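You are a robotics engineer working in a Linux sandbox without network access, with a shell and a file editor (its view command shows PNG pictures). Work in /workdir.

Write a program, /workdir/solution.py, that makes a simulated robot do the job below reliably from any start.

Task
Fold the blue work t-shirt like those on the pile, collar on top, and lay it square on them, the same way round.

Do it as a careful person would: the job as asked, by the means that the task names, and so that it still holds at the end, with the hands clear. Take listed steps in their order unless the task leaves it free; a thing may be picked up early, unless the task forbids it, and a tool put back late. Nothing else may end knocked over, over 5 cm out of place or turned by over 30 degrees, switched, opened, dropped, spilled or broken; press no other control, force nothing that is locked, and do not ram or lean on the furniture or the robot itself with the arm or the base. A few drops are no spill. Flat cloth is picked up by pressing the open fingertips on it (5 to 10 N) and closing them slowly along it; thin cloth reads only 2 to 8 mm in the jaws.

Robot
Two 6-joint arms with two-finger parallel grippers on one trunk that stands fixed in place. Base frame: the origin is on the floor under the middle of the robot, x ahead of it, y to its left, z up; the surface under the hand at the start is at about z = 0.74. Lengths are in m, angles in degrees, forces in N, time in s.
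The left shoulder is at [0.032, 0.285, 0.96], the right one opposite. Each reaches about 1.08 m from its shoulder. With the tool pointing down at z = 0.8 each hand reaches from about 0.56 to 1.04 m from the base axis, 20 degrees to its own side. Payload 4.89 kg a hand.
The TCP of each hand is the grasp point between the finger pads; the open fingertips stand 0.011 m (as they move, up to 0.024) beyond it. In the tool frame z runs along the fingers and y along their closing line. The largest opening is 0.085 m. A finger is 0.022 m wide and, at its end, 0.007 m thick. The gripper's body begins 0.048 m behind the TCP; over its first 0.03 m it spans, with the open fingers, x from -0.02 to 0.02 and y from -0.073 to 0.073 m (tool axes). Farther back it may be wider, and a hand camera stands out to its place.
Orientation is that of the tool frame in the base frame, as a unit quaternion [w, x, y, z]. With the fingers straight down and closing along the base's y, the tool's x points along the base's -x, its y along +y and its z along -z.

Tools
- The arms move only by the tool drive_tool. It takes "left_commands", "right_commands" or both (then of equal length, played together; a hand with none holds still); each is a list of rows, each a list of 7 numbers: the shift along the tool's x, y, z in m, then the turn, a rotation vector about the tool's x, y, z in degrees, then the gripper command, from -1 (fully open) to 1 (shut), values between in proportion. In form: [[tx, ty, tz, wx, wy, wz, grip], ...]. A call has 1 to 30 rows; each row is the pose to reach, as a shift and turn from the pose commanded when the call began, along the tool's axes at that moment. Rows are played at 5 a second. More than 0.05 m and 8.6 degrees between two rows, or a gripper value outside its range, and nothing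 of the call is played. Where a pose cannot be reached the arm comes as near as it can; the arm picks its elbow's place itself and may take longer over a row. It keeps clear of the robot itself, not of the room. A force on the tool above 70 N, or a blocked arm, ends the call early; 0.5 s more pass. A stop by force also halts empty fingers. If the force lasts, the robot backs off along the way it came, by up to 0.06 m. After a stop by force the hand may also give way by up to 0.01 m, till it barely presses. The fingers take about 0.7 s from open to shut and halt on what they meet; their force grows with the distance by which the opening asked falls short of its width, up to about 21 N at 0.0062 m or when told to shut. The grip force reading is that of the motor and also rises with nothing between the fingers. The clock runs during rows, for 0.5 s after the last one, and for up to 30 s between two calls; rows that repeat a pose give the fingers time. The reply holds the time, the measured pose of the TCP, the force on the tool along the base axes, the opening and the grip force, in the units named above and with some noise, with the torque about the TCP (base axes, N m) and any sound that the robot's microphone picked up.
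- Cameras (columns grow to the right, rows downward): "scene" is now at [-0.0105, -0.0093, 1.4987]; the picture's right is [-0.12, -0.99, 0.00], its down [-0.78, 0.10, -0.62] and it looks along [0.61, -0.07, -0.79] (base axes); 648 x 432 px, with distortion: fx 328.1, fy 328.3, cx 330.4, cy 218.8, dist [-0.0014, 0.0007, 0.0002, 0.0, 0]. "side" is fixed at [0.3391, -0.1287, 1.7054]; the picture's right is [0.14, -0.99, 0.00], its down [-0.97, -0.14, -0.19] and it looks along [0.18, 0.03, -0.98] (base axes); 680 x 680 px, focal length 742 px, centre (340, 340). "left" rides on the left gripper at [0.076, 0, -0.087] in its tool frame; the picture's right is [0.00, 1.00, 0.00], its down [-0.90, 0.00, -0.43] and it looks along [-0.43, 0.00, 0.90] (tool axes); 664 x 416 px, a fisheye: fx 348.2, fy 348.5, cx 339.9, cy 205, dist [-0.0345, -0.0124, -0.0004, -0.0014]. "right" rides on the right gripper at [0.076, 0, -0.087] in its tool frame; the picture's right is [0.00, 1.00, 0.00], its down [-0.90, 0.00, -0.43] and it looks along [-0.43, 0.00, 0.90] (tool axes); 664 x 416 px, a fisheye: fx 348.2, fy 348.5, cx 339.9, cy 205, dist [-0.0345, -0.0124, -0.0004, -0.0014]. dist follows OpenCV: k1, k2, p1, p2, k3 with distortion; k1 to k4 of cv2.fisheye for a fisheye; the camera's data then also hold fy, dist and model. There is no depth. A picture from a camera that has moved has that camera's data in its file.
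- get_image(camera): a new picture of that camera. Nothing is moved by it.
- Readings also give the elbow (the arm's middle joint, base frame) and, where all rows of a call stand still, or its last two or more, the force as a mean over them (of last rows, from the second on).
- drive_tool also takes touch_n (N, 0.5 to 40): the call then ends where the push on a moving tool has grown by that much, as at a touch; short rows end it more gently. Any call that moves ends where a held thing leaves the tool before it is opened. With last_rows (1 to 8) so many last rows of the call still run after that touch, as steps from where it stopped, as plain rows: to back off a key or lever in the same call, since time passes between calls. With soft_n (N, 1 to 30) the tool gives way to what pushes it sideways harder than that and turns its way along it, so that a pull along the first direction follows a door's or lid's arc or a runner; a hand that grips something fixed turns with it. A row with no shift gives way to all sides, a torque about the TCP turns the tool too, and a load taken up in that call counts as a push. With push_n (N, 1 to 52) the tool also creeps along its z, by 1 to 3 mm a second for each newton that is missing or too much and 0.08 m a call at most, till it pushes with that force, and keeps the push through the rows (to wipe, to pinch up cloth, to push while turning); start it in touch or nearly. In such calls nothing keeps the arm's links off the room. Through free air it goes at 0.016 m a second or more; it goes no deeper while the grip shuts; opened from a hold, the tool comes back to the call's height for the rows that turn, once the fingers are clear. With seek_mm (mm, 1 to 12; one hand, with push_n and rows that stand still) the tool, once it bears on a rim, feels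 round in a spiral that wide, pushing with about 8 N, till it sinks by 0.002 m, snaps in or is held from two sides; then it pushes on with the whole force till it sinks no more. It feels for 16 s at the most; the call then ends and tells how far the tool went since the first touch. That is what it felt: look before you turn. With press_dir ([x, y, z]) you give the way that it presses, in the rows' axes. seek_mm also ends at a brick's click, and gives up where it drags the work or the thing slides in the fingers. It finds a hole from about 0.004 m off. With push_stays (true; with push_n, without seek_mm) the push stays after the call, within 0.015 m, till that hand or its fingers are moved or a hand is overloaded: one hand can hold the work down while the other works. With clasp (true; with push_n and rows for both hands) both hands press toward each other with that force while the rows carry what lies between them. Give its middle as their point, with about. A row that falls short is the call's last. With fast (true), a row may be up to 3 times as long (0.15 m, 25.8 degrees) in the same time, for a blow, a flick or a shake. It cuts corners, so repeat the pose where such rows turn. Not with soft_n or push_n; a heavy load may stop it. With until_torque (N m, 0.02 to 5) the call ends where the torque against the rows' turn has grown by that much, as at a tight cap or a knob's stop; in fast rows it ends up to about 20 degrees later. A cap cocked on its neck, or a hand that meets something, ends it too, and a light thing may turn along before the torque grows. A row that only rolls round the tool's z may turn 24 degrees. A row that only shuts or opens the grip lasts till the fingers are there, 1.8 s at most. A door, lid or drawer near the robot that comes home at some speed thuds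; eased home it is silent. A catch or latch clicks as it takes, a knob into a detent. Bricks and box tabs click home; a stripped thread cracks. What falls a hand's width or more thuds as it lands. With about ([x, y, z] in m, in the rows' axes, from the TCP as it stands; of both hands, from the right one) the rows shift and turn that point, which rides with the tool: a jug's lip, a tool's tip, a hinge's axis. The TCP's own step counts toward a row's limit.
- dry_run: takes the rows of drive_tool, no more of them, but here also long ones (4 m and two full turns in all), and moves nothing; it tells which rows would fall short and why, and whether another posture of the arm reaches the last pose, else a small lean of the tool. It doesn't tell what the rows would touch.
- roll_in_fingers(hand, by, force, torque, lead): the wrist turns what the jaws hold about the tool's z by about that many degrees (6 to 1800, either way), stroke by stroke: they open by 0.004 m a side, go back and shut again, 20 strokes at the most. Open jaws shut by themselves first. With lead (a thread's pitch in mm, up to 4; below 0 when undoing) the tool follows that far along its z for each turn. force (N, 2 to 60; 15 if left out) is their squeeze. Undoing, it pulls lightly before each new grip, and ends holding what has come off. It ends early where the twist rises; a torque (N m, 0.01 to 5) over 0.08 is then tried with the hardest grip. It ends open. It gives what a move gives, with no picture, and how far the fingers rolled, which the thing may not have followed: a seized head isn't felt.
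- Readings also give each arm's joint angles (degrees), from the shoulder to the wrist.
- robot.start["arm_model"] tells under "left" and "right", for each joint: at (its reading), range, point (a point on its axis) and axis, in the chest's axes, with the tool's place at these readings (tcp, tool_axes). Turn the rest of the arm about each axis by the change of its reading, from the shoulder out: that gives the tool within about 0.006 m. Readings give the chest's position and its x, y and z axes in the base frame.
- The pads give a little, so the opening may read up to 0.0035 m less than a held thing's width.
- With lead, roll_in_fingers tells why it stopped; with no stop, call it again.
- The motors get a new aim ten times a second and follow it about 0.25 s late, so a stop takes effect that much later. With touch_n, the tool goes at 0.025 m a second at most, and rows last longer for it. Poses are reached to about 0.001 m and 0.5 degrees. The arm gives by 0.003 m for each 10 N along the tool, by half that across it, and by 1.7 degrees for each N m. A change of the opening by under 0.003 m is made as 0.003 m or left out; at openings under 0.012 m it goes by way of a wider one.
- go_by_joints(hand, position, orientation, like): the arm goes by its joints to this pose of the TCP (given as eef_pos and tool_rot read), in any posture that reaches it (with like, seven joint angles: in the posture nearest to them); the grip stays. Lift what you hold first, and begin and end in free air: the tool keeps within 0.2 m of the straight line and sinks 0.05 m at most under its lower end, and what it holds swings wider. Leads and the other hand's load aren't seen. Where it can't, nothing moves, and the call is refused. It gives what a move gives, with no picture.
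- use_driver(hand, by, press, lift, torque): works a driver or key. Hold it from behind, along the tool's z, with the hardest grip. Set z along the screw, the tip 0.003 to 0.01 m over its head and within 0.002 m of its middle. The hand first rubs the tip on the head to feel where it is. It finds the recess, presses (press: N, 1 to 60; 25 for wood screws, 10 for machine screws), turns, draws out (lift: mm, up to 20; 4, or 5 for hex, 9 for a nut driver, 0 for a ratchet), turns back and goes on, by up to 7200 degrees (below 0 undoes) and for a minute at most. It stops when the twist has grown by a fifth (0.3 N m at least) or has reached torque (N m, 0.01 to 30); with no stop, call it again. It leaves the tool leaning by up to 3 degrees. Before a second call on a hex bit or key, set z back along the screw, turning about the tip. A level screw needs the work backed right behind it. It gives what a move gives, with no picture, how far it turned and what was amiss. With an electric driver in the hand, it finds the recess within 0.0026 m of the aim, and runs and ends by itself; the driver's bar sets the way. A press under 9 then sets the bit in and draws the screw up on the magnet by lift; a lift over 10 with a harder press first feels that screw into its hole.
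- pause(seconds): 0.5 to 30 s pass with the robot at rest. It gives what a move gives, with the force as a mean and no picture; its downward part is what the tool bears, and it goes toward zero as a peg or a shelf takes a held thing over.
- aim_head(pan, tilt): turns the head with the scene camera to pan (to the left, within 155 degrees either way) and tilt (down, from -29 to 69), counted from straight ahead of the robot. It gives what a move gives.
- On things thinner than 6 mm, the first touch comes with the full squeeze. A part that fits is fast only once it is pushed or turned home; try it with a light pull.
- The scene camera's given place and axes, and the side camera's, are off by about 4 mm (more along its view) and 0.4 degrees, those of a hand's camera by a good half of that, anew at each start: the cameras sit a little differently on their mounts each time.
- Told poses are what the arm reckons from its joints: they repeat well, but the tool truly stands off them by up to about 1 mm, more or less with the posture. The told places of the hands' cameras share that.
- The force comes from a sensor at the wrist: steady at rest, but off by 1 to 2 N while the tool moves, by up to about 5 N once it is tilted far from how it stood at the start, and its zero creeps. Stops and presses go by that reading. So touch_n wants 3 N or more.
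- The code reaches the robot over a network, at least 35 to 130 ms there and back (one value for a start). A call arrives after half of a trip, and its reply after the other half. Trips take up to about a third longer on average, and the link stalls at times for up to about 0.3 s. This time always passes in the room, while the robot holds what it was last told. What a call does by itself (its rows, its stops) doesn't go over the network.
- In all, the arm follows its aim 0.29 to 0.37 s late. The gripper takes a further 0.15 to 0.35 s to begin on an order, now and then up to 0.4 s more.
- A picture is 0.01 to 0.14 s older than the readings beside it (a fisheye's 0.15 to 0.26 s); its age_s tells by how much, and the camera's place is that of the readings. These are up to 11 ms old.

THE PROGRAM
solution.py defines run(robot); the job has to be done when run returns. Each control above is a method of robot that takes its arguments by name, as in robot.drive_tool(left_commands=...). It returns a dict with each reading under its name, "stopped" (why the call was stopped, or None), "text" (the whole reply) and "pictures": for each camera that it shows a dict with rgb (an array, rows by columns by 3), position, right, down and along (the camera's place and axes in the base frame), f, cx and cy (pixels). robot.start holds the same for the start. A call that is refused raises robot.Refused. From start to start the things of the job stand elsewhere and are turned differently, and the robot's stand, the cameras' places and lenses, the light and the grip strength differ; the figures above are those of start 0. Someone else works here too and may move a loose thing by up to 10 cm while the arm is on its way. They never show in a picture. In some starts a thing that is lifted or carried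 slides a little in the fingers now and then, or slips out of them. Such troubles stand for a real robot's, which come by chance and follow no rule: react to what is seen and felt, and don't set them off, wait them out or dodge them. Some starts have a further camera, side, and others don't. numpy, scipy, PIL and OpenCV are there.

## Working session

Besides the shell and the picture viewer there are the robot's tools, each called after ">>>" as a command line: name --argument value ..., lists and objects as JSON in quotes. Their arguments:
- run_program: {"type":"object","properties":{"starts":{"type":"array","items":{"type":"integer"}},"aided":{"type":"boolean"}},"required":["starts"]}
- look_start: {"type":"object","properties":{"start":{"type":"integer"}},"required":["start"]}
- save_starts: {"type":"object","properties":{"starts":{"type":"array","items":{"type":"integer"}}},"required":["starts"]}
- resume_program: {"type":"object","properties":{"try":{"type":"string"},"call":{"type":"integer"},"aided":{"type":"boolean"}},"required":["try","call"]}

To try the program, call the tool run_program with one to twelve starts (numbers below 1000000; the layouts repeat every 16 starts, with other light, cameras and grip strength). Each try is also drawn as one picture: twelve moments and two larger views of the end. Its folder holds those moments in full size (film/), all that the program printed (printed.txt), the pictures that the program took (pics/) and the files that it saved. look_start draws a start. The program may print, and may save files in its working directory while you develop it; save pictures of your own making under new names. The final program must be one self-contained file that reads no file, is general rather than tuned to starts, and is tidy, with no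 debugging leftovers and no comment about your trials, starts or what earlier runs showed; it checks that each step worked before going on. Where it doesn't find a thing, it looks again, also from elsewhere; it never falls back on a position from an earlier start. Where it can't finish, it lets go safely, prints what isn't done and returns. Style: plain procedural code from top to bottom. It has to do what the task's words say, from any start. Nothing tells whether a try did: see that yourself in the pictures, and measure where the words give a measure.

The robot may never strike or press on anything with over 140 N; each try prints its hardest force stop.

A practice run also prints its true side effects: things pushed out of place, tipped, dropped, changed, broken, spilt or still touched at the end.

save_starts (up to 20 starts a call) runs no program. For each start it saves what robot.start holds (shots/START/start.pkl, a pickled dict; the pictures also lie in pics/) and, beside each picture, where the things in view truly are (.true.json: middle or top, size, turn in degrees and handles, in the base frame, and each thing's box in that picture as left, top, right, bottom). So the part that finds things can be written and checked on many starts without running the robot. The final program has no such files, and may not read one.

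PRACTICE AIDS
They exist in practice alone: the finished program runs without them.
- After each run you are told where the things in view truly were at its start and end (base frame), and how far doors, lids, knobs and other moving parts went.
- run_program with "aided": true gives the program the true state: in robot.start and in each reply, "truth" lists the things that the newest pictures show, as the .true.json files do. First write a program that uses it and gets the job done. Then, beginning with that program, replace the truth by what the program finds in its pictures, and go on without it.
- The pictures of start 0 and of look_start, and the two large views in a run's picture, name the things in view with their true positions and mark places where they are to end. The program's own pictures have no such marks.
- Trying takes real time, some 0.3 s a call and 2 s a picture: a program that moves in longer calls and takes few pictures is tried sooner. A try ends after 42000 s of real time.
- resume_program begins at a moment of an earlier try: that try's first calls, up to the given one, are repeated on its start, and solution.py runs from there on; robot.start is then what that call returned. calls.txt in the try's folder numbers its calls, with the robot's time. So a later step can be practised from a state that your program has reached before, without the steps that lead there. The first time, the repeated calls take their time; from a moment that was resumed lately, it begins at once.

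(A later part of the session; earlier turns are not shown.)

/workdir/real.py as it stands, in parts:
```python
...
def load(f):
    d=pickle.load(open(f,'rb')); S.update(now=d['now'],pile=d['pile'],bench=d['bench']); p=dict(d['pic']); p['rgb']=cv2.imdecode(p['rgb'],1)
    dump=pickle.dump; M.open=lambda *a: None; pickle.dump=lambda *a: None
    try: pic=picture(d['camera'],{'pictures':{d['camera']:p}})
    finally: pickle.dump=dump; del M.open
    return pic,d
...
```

```bash
cd /workdir && cat dev/spread.py dev/exp.py dev/res.py; cat fin.py final.py
```

```text
# ---------------------------------------------------------------- opening the shirt up

AHEAD = {"left": 0.0, "right": 0.0}
SIDE_FOLD = STRIP / 2 + 0.002


def hanging(hands):
    """How far the shirt hangs below the hands; None where they have lost it."""
    top = np.mean([pose(h)[0] for h in hands], 0)
    pic = head_picture(top - UP * 0.3)
    ys = [pose(h)[0][1] for h in hands]
    y, depth = np.meshgrid(np.arange(min(ys) - 0.13, max(ys) + 0.13, 0.004), np.arange(0.0, top[2] - TABLE + 0.05, 0.004))
    sheet = np.stack([0 * y + top[0], y, top[2] - depth], -1)
    cloth, seen, tone = lookup(pic, sheet)
    sight = sheet - pic["position"]
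    behind = pic["position"] + sight * (TABLE - pic["position"][2]) / np.minimum(sight[..., 2:], -0.01)
    found = blobs(cloth & ~on_pile(behind[..., :2]), 300)
    if not found or not all(holds(h) for h in hands):
        return None
    note("hanging", float(depth[found[0]].max()), print_on(found[0], seen, tone).sum(), max(ys) - min(ys))  #dbg
    return float(depth[found[0]].max())


def first_grip():
    """Take a pointed lobe of the heap."""
    shirt, seen, _ = see_shirt(S["shirt"])
    for hand in (S["first"], OTHER[S["first"]]):
        R = leaned(hand, at(S["shirt"] - [0.08, 0], TABLE + 0.3), down(), 20)
        if R is not None:
            move({hand: [(at(S["shirt"] - [0.08, 0], TABLE + 0.3), R, 0.085)], OTHER[hand]: [park(OTHER[hand])]}, step=0.08, rest=1)
            close = shirt_in(picture(hand))
            if close[0] is not None and (close[0] & shirt).sum() > 0.6 * shirt.sum():
                shirt, seen = close[:2]
            break
    edge = outline(shirt)
    bend, blind = bends(edge), grown(~seen, 4)
    middle = box_of(edge)[0]
    tips = [k for k in np.flatnonzero(bend >= ndimage.maximum_filter1d(bend, 11, mode="wrap")) if not blind[cell_of(edge[k])]]
    tips.sort(key=lambda k: abs(wrap(bearing(edge[k] - middle) + 130)) + max(0, 60 - bend[k]))
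    note("tips", [(round(bearing(edge[k] - middle)), round(bend[k])) for k in tips])  #dbg
    for k in tips:
        inward = leftward(unit(edge[(k + 6) % len(edge)] - edge[k - 6]))
        if any(np.linalg.norm(edge[k] - p) < 0.03 for p in S["tried"]):
            continue
        for hand in (S["first"], OTHER[S["first"]]):
            if grasps(hand, edge[k], bearing(inward), 90):
                if np.linalg.norm(pose(OTHER[hand])[0] - park(OTHER[hand])[0]) > 0.05:
                    withdraw([OTHER[hand]])
                S["tried"].append(edge[k])
                return take_hold({hand: (edge[k], inward, 0.02 if bend[k] > 40 else 0)})
    S["tried"] = []
    return False


def second_grip(hand):
    """Let the shirt hang from one hand, trail its lowest tip on the bench and take that; returns the length between."""
    free, side = OTHER[hand], OUT[hand]
    x, y = max(S["bench"]["front"] + 0.14, 0.55), min(work_y(0.6), 0.22) + 0.08 * (hand == "right")
    p = pose(hand)[0]
    let_go([free])
    move({hand: [spot(hand, at(p, max(p[2], 1.0))), spot(hand, [x, y + 0.1 * side, 1.3]), spot(hand, [x, y + 0.1 * side, 1.56])],
          free: [spot(free, at(pose(free)[0], 1.05)), park(free), park(free)]}, step=0.08, rest=2)
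    depth = hanging([hand])
    if depth is None:
        return None
    S["shirt"], way = np.array([x, y]), [spot(hand, [x, y - 0.03 * side, TABLE + depth + 0.04])]
    for aside, lower in ((0.3, 0.22), (0.36, 0.36)):
        move({hand: way + [spot(hand, [x, y + aside * side, TABLE + max(depth - lower, 0.15)])]}, step=0.06)
        way = []
        cloth = lookup(head_picture([x, y, TABLE]), level(GRID, TABLE + 0.004))[0]
        found = blobs(cloth & on_bench(GRID) & (np.abs(GRID[..., 0] - x) < 0.2), 0.002 / CELL ** 2)
        if found and take_hold({free: (farthest(GRID[np.any(found, 0)], np.array([0, -side])), np.array([0, side]), ANY_TIP)}):
            S["newer"] = free
            return min(depth - 0.08, np.linalg.norm(pose("left")[0] - pose("right")[0]) + 0.15)
        withdraw([free])
    return None


def lift_and_stretch(span, yaws, drop, known=False):
    """Raise both hands before the head, the right one lower by drop, and draw them apart till the cloth between them is taut.

    Where the length between them is known, the force on them tells how far that is; else they feel for it."""
    x, y = max(S["bench"]["front"] + 0.14, 0.5), min(work_y(span), 0.3)
    z = {h: 1.4 + OUT[h] * drop / 2 for h in HANDS}
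    ends = {h: spot(h, [x, y + OUT[h] * 0.42, z[h]], yaws[h]) for h in HANDS}
    starts = {h: pose(h)[0] for h in HANDS}
    goals = {h: np.array([x, y + OUT[h] * span / 2, z[h]]) for h in HANDS}
    middle = {h: spot(h, at((starts[h] + goals[h]) / 2, max(1.1, max(p[2] for p in starts.values()))),
                      yaws[h] + wrap(yaw_of(pose(h)[1]) - yaws[h]) / 2) for h in HANDS}
    lean = {h: max((ends[h][1], spot(h, goals[h], yaws[h])[1]), key=lambda R: R[2, 2]) for h in HANDS}
    move({h: [middle[h], (goals[h], lean[h])] for h in HANDS}, step=0.07, rest=3 if known else 1)
    if not both_hold():
        return False
    if known:
        tension = (S["now"]["right_wrist_force"][1] - S["now"]["left_wrist_force"][1]) / 2
        wider = np.clip((2.6 - tension) / 50, 0, 0.04)
        move({h: [(goals[h] + [0, OUT[h] * wider / 2, 0], lean[h])] for h in HANDS}, step=0.01)
    else:
        move({h: [(ends[h][0], lean[h])] for h in HANDS}, step=0.02, touch_n=S["taut"])
    return both_hold()


def lay_start():
    return max(S["bench"]["front"] - 0.08, 0.27)


def farthest_reach(y, height, yaws):
    """How far ahead both hands can hold the cloth at these places along the bench."""
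    x = S["bench"]["back"] - 0.08
    while x > 0.6 and any(leaned(h, [x, y[h], TABLE + height], down(yaws[h]), 60) is None for h in HANDS):
        x -= 0.01
    return x


def lay_end(depth):
    """Lower the lower part of the hanging shirt on the bench and trail it some way, so that its end lies open."""
    span = pose("left")[0][1] - pose("right")[0][1] - 0.015
    middle = work_y(max(span + 0.06, 0.66))
    y = {h: middle + OUT[h] * span / 2 for h in HANDS}
    x0, end = lay_start(), max(S["bench"]["front"] + 0.09, 0.42)
    x1 = min(farthest_reach(y, 0.25, AHEAD), end + depth - 0.05)
    height = float(np.clip(1.15 * depth - 0.92 * (x1 - end), 0.07, 0.4))
    stations = np.linspace([x0, depth + 0.03], [x1, height], 4)
    move({h: [spot(h, [x, y[h], TABLE + up]) for x, up in stations] for h in HANDS}, step=0.06)
    S["shirt"] = np.array([end + 0.15, middle])


def hem_corners(shirt, seen, depth):
    """The two corners of the laid shirt's near end, if that is straight and wide enough to be the hem.

    The side below the newer hold lies open; the other may be tucked under, which will do for the left one."""
    points = GRID[shirt]
    points = points[points[:, 0] < points[:, 0].min() + 0.17]
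    left, right = (farthest(points, heading(a), 0.004) for a in (135, -135))
    along, width = unit(right - left), np.linalg.norm(right - left)
    edge = (outline(shirt) - left) @ np.array([along, leftward(along)]).T
    edge = edge[(edge[:, 0] > 0.03) & (edge[:, 0] < width - 0.03) & (edge[:, 1] < 0.1)]
    if len(edge) < 10 or not 0.31 < width < 0.51 or depth < 0.46:
        return None
    rough = np.abs(edge[:, 1] - np.polyval(np.polyfit(*edge.T, 2), edge[:, 0])).max()
    note("hem?", width, rough, np.abs(edge[:, 1]).max(), along, S["newer"], grown(~seen, 4)[cell_of(left)])  #dbg
    if rough > 0.013 or np.abs(edge[:, 1]).max() > 0.056 or abs(along[0]) > 0.34:
        return None
    if width < 0.43 and grown(~seen, 4)[cell_of(left)]:
        return right - along * min(width + 0.05, 0.43), right
    return (left, right) if width > 0.43 or (S["newer"] == "right" and depth > 0.51) else None


def next_grip(shirt, hem):
    """Take the near end of the laid shirt: both corners where it is the hem, else its tip; returns the length held."""
    tip = farthest(GRID[shirt], heading(180))
    choices = [{h: (tip, heading(0), ANY_TIP)} for h in (OTHER[S["newer"]], S["newer"])]
    if hem:
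        choices.insert(0, {h: (corner, heading(-45 * OUT[h]), 0.06) for h, corner in zip(HANDS, hem)})
    topview("hem" if hem else "tip", S["dbgpic"], hem or [tip])  #dbg
    targets = next((c for c in choices if grasp_turns(c, 90)), None)
    if targets is None or not take_hold(targets):
        withdraw([h for h in HANDS if not holds(h)] or [S["newer"]])
        return None
    S["newer"] = next(iter(targets))
    line = pose("left")[0] - pose("right")[0]
    return np.hypot(line[1], abs(line[0]) + abs(line[2])) - (0.0 if len(targets) == 2 else 0.07)


def hem_to_side(shirt):
    """With the shirt laid collar first from its hem, move the left hand to the shoulder below the right."""
    edge = outline(shirt)
    peak = farthest(edge, heading(-168), 0.002)
    shoulder = edge[(np.abs(np.linalg.norm(edge - peak, axis=1) - 0.085) + (edge[:, 1] > peak[1])).argmin()]
    topview("collar", S["dbgpic"], [peak, shoulder])  #dbg
    if shoulder[0] - peak[0] > 0.07 or not 0.07 < peak[1] - pose("right")[0][1] < 0.26:
        note("no shoulder", peak, shoulder)  #dbg
        return False
    x = max(pose("right")[0][0] - 0.13, shoulder[0] + 0.27)
    move({h: [spot(h, [x, pose(h)[0][1] - 0.01 * OUT[h], TABLE + 0.08])] for h in HANDS}, step=0.06)
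    let_go(["left"])
    move({"right": [spot("right", pose("right")[0] + [-0.02, -0.1, 0.03])],
          "left": [spot("left", pose("left")[0] + [-0.06, 0, 0.08])]}, step=0.06)
    return take_hold({"left": (shoulder, leftward(unit(shoulder - peak)), 0)}, 60)


def find_side():
    """Pass the shirt from hold to hold till the right hand has a corner of the hem and the left the shoulder of that side."""
    span = hem = None
    while time_left():
        S["lays"] += 1  #dbg
        if span is None or not both_hold():
            if not any(holds(h) for h in HANDS) and not first_grip():
                withdraw(HANDS)
                continue
            hem, span = None, second_grip("left" if holds("left") else "right")
        depth = span and lift_and_stretch(span, AHEAD, 0.0) and hanging(HANDS)
        span = None
        if not depth:
            continue
        width = pose("left")[0][1] - pose("right")[0][1]
        by_hem = hem and depth > 0.55 and 0.3 < width < 0.53
        lay_end(depth)
        shirt, seen, _ = see_shirt(S["shirt"])
        hem = hem_corners(shirt, seen, depth)
        if (by_hem or not hem and depth > 0.66 and 0.39 < width < 0.53) and both_hold() and hem_to_side(shirt):
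            return
        if both_hold():
            span = next_grip(shirt, hem)
    raise Trouble("the shirt could not be opened up")


def lay_side(depth, yaws, beyond):
    """Lay the shirt that hangs by a side with its collar to the left, that side folded over on top; returns its fit.

    The right hand holds the hem so far beyond the side's fold. The shirt is trailed a little toward its
    collar, which keeps the free corner of the hem from curling."""
    span = np.linalg.norm(fingertips("left") - fingertips("right")) - 0.002
    drop = fingertips("left")[2] - fingertips("right")[2]
    top = max(S["room"] + LENGTH, min(0.3, S["bench"]["left"] - 0.08))
    y, x0 = {"left": top - 0.03, "right": top - 0.03 - span}, lay_start()
    fold = max(x0 + S["drag"], S["bench"]["front"] + 0.03) + PATTERN[:, 0].max() + SIDE_FOLD
    fold = min(fold, farthest_reach(y, 0.035, yaws) - beyond / 2)
    ways = {}
    for h, extra in (("left", 0.0), ("right", beyond)):
        first, last = [x0, y[h] - 0.14 * (fold - x0), depth + 0.03 + OUT[h] * drop / 2], [fold + extra - 0.012, y[h] - OUT[h] * 0.002, 0.04]
        path = [*np.linspace(first, last, 4), [fold, y[h] - OUT[h] * 0.006, max(0.7 * extra, 0.02)], [fold - extra, y[h] - OUT[h] * 0.011, 0.012]]
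        ways[h] = [spot(h, np.add(p, [0, 0, TABLE + 0.012]), yaws[h]) for p in path]
        ways[h] = [(p - R[:, 2] * fingertip(0.0) - 0.012 * UP, R) for p, R in ways[h]]
    move({h: way[:4] for h, way in ways.items()}, step=0.06)
    move({h: way[4:] for h, way in ways.items()}, step=0.03)
    S["shirt"] = np.array([fold - SIDE_FOLD, top - LENGTH / 2])
    return np.array([fold - SIDE_FOLD, top, -90.0])


def sleeve_end(fit):
    """Where the top edge of the near sleeve should end, or leave the bench."""
    across = min(PATTERN[5, 0], placed([0, PATTERN[5, 1]], fit)[0] - S["bench"]["front"] - 0.008)
    return placed([-across, top_edge(across)], fit)


def inspect_side(guess):
    """Let go and look at a shirt laid with its collar to the left.

    Returns its fit, the near corner of the hem, the near sleeve's tip, the far fold, whether the print shows,
    and how far its outline and its far fold are from what they should be, 1 being what will just do."""
    pics = look_along(guess, {"left": [-0.08, 0.19], "right": [-0.08, 0.78]}, 0.085)
    top, seen, tone = shirt_in(pics["left"])
    bottom = shirt_in(pics["right"])[0]
    if top is None or bottom is None:
        raise Trouble("the shirt did not come to lie open")
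    fit, error = match_collar(top, seen, guess, (-0.2, 0.06))
    corner, tip = farthest(GRID[bottom], heading(guess[2] - 45), 0.004), farthest(GRID[top & (GRID[..., 0] > S["bench"]["front"] + 0.008)], heading(guess[2] - 95), 0.004)
    face_up = (print_on(top, seen, tone) & (np.linalg.norm(GRID - placed([0, 0.19], fit), axis=-1) < 0.11)).sum() > 30
    fit[2] = bearing(corner - fit[:2]) + np.degrees(np.arctan2(HALF_BODY, LENGTH))
    inward = heading(fit[2] + 90)
    far = np.concatenate([edge_scan(pics[h], placed(between([0.05, a], [0.05, b], 16), fit), inward) for h, a, b in (("left", 0.07, 0.3), ("right", 0.52, 0.65))])
    faults = np.array([(error - 0.0025) / 0.0012, (np.linalg.norm(corner - fit[:2]) - np.hypot(HALF_BODY, LENGTH)) / 0.03,
                       np.linalg.norm(tip - sleeve_end(fit)) / S["sleeve tol"], wrap(fit[2] - guess[2]) / 10,
                       np.abs((far - fit[:2]) @ inward - SIDE_FOLD).max(initial=0) / S["far tol"]])
    faults[0] = max(faults[0], 0)
    note("far", (far[::3] - fit[:2]) @ inward)  #dbg
    note("side", fit, "guess", guess, "faults", faults, "face", face_up, error)  #dbg
    topview("rough" if np.abs(faults).max() > 1 else "front" if face_up else "flat", pics["left"], [corner, tip], [placed(both_halves(PATTERN), fit)], other=pics["right"])  #dbg
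    return fit, corner, tip, far, face_up, np.abs(faults[:4]).max(), faults[4]


def spread_out():
    """Bring the shirt to lie flat, print down, collar to the left and the far side folded in.

    Lifting it by the near side and laying it again turns it over and smooths it. From where it lies flat
    with the print up, it is lifted by the line of that side's fold."""
    flap = HALF_BODY - 0.012 - SIDE_FOLD
    while True:
        find_side()
        span, beyond = LENGTH - 0.06, flap
        yaws = {"left": np.clip(wrap(yaw_of(pose("left")[1]) - 90), -150, 90), "right": S["first yaw"]}
        for _ in range(6):
            depth = lift_and_stretch(span, yaws, S["drop"] - beyond, True) and hanging(HANDS)
            if not depth:
                break
            fit, corner, tip, far, face_up, fault, uneven = inspect_side(lay_side(depth, yaws, beyond))
            if not face_up and not beyond and max(fault, uneven) < 1:
                return fit, corner, tip, edge_line(far, heading(fit[2]))
            if S["now"]["time_s"] > S["until"] + 60: raise Trouble("no time")  #dbg
            if fault > 2.3:
                withdraw(HANDS)
                take_hold({"left": (tip, heading(0), ANY_TIP)})
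                break
            beyond = 0.0 if face_up and fault < 1 else flap
            shoulder = SIDE_FOLD + (0.008 if beyond else -0.005)
            hem = (corner, heading(fit[2] + 135), 0.04) if beyond else (placed([-SIDE_FOLD - 0.004, LENGTH], fit), -heading(fit[2]), 0)
            if not take_hold({"left": (placed([-shoulder, top_edge(shoulder)], fit), heading(fit[2] - 20), 0), "right": hem}, 45):
                break
            span = np.linalg.norm(fingertips("left") - fingertips("right"))
            yaws = {h: yaw_of(pose(h)[1]) for h in HANDS}




def settings():  #dbg
    S.update(lays=0, until=330, first="right", taut=4.0, drag=0.14, drop=0.1, steep=0.4, pull=0.008, jaws=-0.15, short=0.04)  #dbg
    S.update({"near width": 0.03, "near inset": 0.02, "near arc": 0.6, "near tip": 30, "near sweep": 0.04,  #dbg
              "hem side": 0.024, "hem width": 0.038, "hem tip": 20, "fold side": 0.026, "fold width": 0.05, "fold inset": 0.012,  #dbg
              "last tip": 10, "last up": 0.022, "last sink": 0.0, "last sweep": 0.045,  #dbg
              "far tol": 0.025, "sleeve tol": 0.075, "strip tol": 0.025, "first yaw": -100.0})  #dbg


# ---------------------------------------------------------------- the job

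def fold_and_stack():
    """One go at the whole job, from a shirt that lies anyhow on the bench."""
    stack(*inspect_strip(fold_near_side(*spread_out())))


def stack(strip, length, sides):
    S["pile"] = measure_pile(S["pile"])
    if S["home"] is None:
        S["home"] = S["pile"]
    goal = pile_in_reach(S["pile"])
    note("pile goal", goal)  #dbg
    if goal[1] > S["pile"][1]:
        slide_pile(goal, 0)
    before = top_view(0.0)[1]
    take_fold(fold_hem(strip, length, sides))
    lay_on_pile(strip[2])
    withdraw(["left"])
    inspect_stack(before)


def put_down():
    """Bring a shirt that is still held, or that lies on the pile, back to the free part of the bench."""
    if S["stacked"] and not any(holds(h) for h in HANDS):
        withdraw(HANDS)
        for place in ([0, 0], [0.08, -0.12], [-0.08, -0.12]):
            goals = grasp_turns({"right": (placed(place, S["pile"]), heading(0))}, 90)
            if goals and not holds("right") and not hover(goals, 0.045):
                pinch(goals, 0.04, {"right": np.zeros(2)}, PILE_TOP - TABLE + 0.003)
    S["stacked"] = False
    hand = next((h for h in HANDS[::-1] if holds(h)), None)
    if hand and pose("left")[0][1] < pose("right")[0][1] + 0.12:
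        withdraw(HANDS)
    elif hand:
        let_go([OTHER[hand]])
        travel({OTHER[hand]: park(OTHER[hand])})
        S["shirt"] = np.array([strip_x() + 0.05, work_y(0.6)])
        move({hand: [spot(hand, at(xy, TABLE + up)) for xy, up in ((pose(hand)[0], 0.6), (S["shirt"], 0.7), (S["shirt"], 0.12))]})
        withdraw([hand])


def return_pile():
    """Push the pile back to where it stood."""
    for _ in range(2):
        if S["home"] is not None and abs((S["home"] - S["pile"])[:2] @ leftward(heading(S["home"][2]))) > 0.025:
            withdraw(["left"])
            slide_pile(S["home"], 40)


def goes_well(step, *arguments):
    """Do a step; says what went wrong with it, if anything did."""
    try:
        step(*arguments)
    except (Trouble, S["robot"].Refused) as trouble:
        print("Trouble:", trouble)
        note("TROUBLE", trouble)  #dbg
        return False
    return True


def find_things():
    S["shirt"] = survey()
    S["room"] = max(left_end(S["pile"]) + 0.11, left_end(pile_in_reach(S["pile"])) + 0.05)


def run(robot):
    begin(robot)
    settings()  #dbg
    if robot.start["time_s"] > 1: return resumed()  #dbg
    if not goes_well(find_things):
        print("Not done: the shirt is neither folded nor on the pile.")
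        return
    done = goes_well(fold_and_stack)
    for _ in range(5):
        if S["stacked"]: break  #dbg
        if done or not time_left():
            break
        goes_well(put_down)
        goes_well(return_pile)
        goes_well(withdraw, HANDS)
        done = goes_well(fold_and_stack)
    if any(holds(h) for h in HANDS):
        goes_well(put_down)
    if not goes_well(return_pile):
        print("Not done: the pile may not be back in its place.")
    goes_well(withdraw, HANDS)
    watch("end", at(S["pile"], TABLE))  #dbg
    print("The shirt lies folded on the pile." if done else "Not done: the shirt does not lie neatly folded on the pile.")


def resumed():
    S.update(pile=np.array([0.539, -0.483, -6.34]), bench={'front': 0.208, 'back': 0.994, 'left': 0.781, 'right': -0.926}, side=True)
    goes_well(lambda: stack(*inspect_strip(np.array([0.642, 0.464, -90.856]))))
    withdraw(HANDS)
    watch("end", at(S["pile"], TABLE))
import sys,glob,cv2,numpy as np
# fin.py RUN NAME INDEX COLS STARTS : one named debug picture of each start
run,name,idx,C=sys.argv[1],sys.argv[2],int(sys.argv[3]),int(sys.argv[4]); ims=[]
for k in sys.argv[5:]:
    fs=sorted(glob.glob(f'runs/{run}_start{k}/d*_{name}.png'))
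    im=cv2.imread(fs[idx])
    if name=='pile': im=im[70:350,195:475]
    if name=='head_end': im=im[135:325,235:425]
    im=(255*np.clip(im/np.percentile(im,97),0,1)**0.7).astype('u1'); W=1800//C; im=cv2.resize(im,(W,W*im.shape[0]//im.shape[1]),interpolation=cv2.INTER_CUBIC)
    cv2.putText(im,k,(5,25),0,0.8,(0,0,255),2); ims.append(im)
while len(ims)%C: ims.append(ims[0]*0)
cv2.imwrite('v/m0.png',np.vstack([np.hstack(ims[i:i+C]) for i in range(0,len(ims),C)]))
import pickle,glob,sys,numpy as np
run=sys.argv[1]
for k in sys.argv[2:]:
    for g in sorted(glob.glob(f'runs/{run}_start{k}/p*.pkl'))[::-1]:
        d=pickle.load(open(g,'rb'))
        if d['piletruth']: break
    t=d['truth']; (c,y)=d['piletruth'][0]
    a=np.array([np.cos(np.radians(y)),np.sin(np.radians(y))]); l=np.array([-a[1],a[0]])
    loc=lambda p: np.round(1000*np.array([(np.array(p[:2])-c[:2])@l,(np.array(p[:2])-c[:2])@a])).astype(int).tolist()
    C=sorted([loc(p) for p in t['corners']],key=lambda p:(p[1]>0,p[0]))
    print(k,'corners',C,'neck',loc(t['neck']),'H',*[loc(p) for p in t['own_corners'][:2]],'S',*[loc(p) for p in t['own_corners'][2:]],'c',loc(t['centre']),'top %.3f'%(t['top_z']-c[2]-0.01),t['lies_open'])
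```

```bash
cd /workdir && export OMP_NUM_THREADS=1 OPENBLAS_NUM_THREADS=1 && python3 final.py 032 48 50 51 52 54 55 57 59 62 && python3 fin.py 032 pile -1 3 48 50 51 52 54 55 57 59 62; ls runs/032_start48 | head -80; cat runs/032_start48/printed.txt
```

```text
48 corners [[-138, -196], [116, -197], [-127, 147], [157, 132]] neck [17, 162] H [86, 104] [-104, 90] S [-11, 71] [8, 68] c [2, -30] top 0.038 0.31
50 corners [[-132, -195], [126, -188], [-143, 145], [138, 150]] neck [-11, 164] H [150, 113] [-127, 93] S [6, 55] [-26, 76] c [2, -22] top 0.040 0.32
51 corners [[-131, -186], [130, -182], [-179, 115], [119, 154]] neck [-12, 165] H [70, 116] [-155, 108] S [-27, 55] [31, 79] c [-10, -20] top 0.040 0.31
52 corners [[-138, -193], [127, -192], [-167, 126], [111, 134]] neck [-17, 154] H [46, 111] [-146, 125] S [-12, 74] [-3, 44] c [-15, -29] top 0.037 0.3
54 corners [[-141, -182], [131, -185], [-132, 149], [167, 137]] neck [1, 170] H [93, 117] [-127, 99] S [6, 34] [-27, 84] c [0, -21] top 0.038 0.32
55 corners [[-144, -178], [112, -187], [-151, 152], [149, 143]] neck [0, 175] H [73, 105] [-131, 89] S [-58, 115] [-2, 97] c [-13, -12] top 0.035 0.32
57 corners [[-134, -185], [114, -177], [-167, 144], [153, 144]] neck [-11, 179] H [93, 137] [-110, 109] S [-21, 75] [-26, 95] c [-12, -11] top 0.042 0.31
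59 corners [[-129, -181], [128, -192], [-154, 145], [155, 129]] neck [12, 159] H [86, 115] [-132, 109] S [-22, 99] [18, 72] c [0, -19] top 0.035 0.31
62 corners [[-152, -175], [113, -188], [-168, 152], [143, 133]] neck [-11, 166] H [66, 100] [-160, 129] S [-32, 81] [-48, 74] c [-19, -18] top 0.035 0.31
calls.txt
d001_tip.png
d002_hem.png
d003_collar.png
d004_front.png
d005_flat.png
d006_left_pulled.png
d007_right_pulled.png
d008_pulled.png
d009_rolled.png
d010_strip.png
d011_pile.png
d012_left_look.png
d013_right_look.png
d014_left_hem.png
d015_right_hem.png
d016_left_fold.png
d017_right_fold.png
d018_left_down.png
d019_right_down.png
d020_pile.png
d021_collar.png
d022_head_end.png
d023_side_end.png
film
film.png
log.txt
p001_scene.pkl
p002_left.pkl
p003_right.pkl
p004_scene.pkl
p005_scene.pkl
p006_right.pkl
p007_scene.pkl
p008_right.pkl
p009_right.pkl
p010_scene.pkl
p011_scene.pkl
p012_left.pkl
p013_scene.pkl
p014_scene.pkl
p015_right.pkl
p016_scene.pkl
p017_scene.pkl
p018_left.pkl
p019_right.pkl
p020_scene.pkl
p021_scene.pkl
p022_left.pkl
p023_scene.pkl
p024_left.pkl
p025_right.pkl
p026_left.pkl
p027_right.pkl
p028_scene.pkl
p029_left.pkl
p030_right.pkl
p031_left.pkl
p032_right.pkl
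p033_scene.pkl
p034_left.pkl
p035_right.pkl
p036_scene.pkl
p037_left.pkl
p038_right.pkl
p039_right.pkl
p040_right.pkl
p041_right.pkl
p042_left.pkl
p043_right.pkl
p044_left.pkl
p045_right.pkl
p046_left.pkl
p047_right.pkl
p048_left.pkl
p049_right.pkl
p050_left.pkl
p051_right.pkl
p052_left.pkl
p053_right.pkl
The shirt lies folded on the pile.
```

View /workdir/v/m0.png

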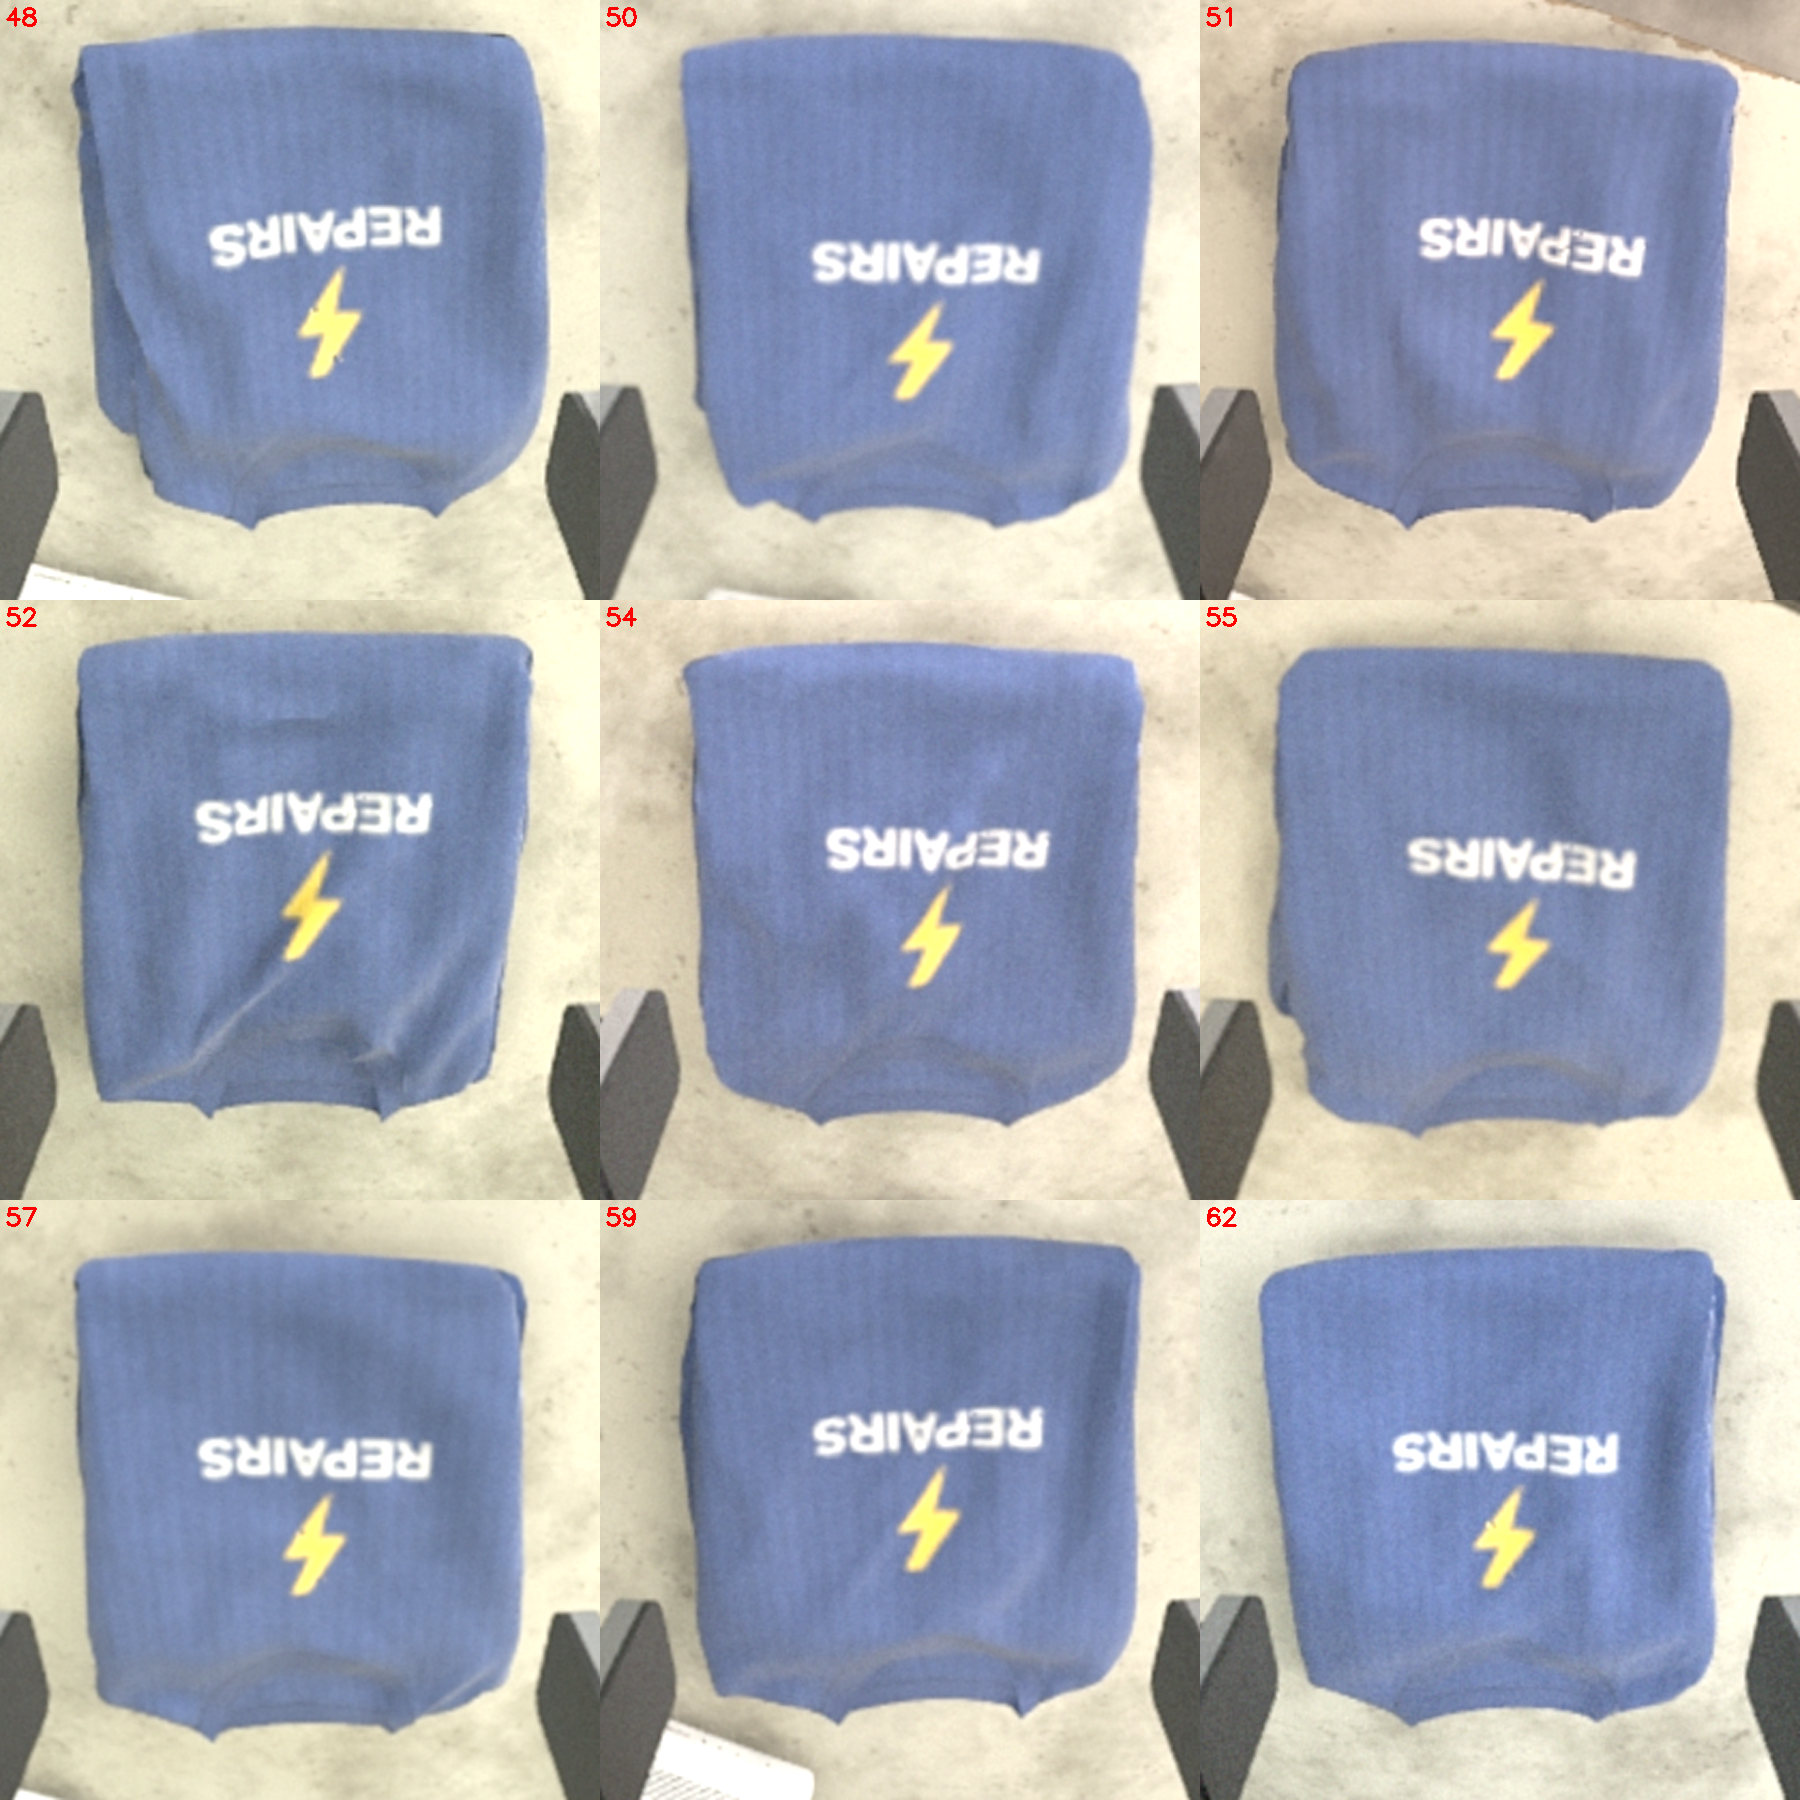

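```bash
cd /workdir && python3 -c "
import pickle,glob
d=pickle.load(open(sorted(glob.glob('runs/032_start50/p*.pkl'))[-2],'rb'))
print(d['truth']); print(d['piletruth'])
"; cat start0/pics/000_scene.true.json 2>/dev/null | head -60; ls shots/0/pics; cat shots/0/pics/000_side.true.json
```

```text
{'name': 'blue work t-shirt', 'centre': [0.51, -0.46, 0.791], 'corners': [[0.338, -0.345, 0.796], [0.344, -0.603, 0.803], [0.684, -0.596, 0.795], [0.675, -0.315, 0.783]], 'top_z': 0.819, 'own_corners': [[0.637, -0.305, 0.783], [0.632, -0.583, 0.781], [0.587, -0.452, 0.784], [0.609, -0.483, 0.792]], 'lies_open': 0.32, 'neck': [0.696, -0.463, 0.781]}
[([0.532, -0.461, 0.769], 3.0), ([0.547, -0.454, 0.749], 0.0)]
000_left.json
000_left.png
000_left.true.json
000_right.json
000_right.png
000_right.true.json
000_scene.json
000_scene.png
000_scene.true.json
000_side.json
000_side.png
000_side.true.json
{"time_s": 0.0, "things": [{"name": "blue work t-shirt", "centre": [0.54, -0.075, 0.781], "corners": [[0.396, -0.055, 0.752], [0.544, -0.189, 0.769], [0.68, -0.055, 0.742], [0.54, 0.045, 0.751]], "top_z": 0.881, "own_corners": [[0.399, -0.052, 0.742], [0.538, -0.056, 0.741], [0.467, -0.164, 0.743], [0.46, -0.007, 0.741]], "lies_open": 0.13, "neck": [0.68, -0.062, 0.749], "box": [230, 219, 410, 429]}, {"name": "folded blue work t-shirt", "centre": [0.542, -0.512, 0.769], "size": [0.286, 0.372, 0.02], "yaw": -89.0, "tilt": 0, "foot_top_z": [0.76, 0.779], "box": [545, 229, 680, 512]}, {"name": "folded blue work t-shirt", "centre": [0.559, -0.508, 0.749], "size": [0.286, 0.372, 0.02], "yaw": -92.0, "tilt": 0, "foot_top_z": [0.736, 0.762], "box": [531, 227, 606, 481]}]}
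```

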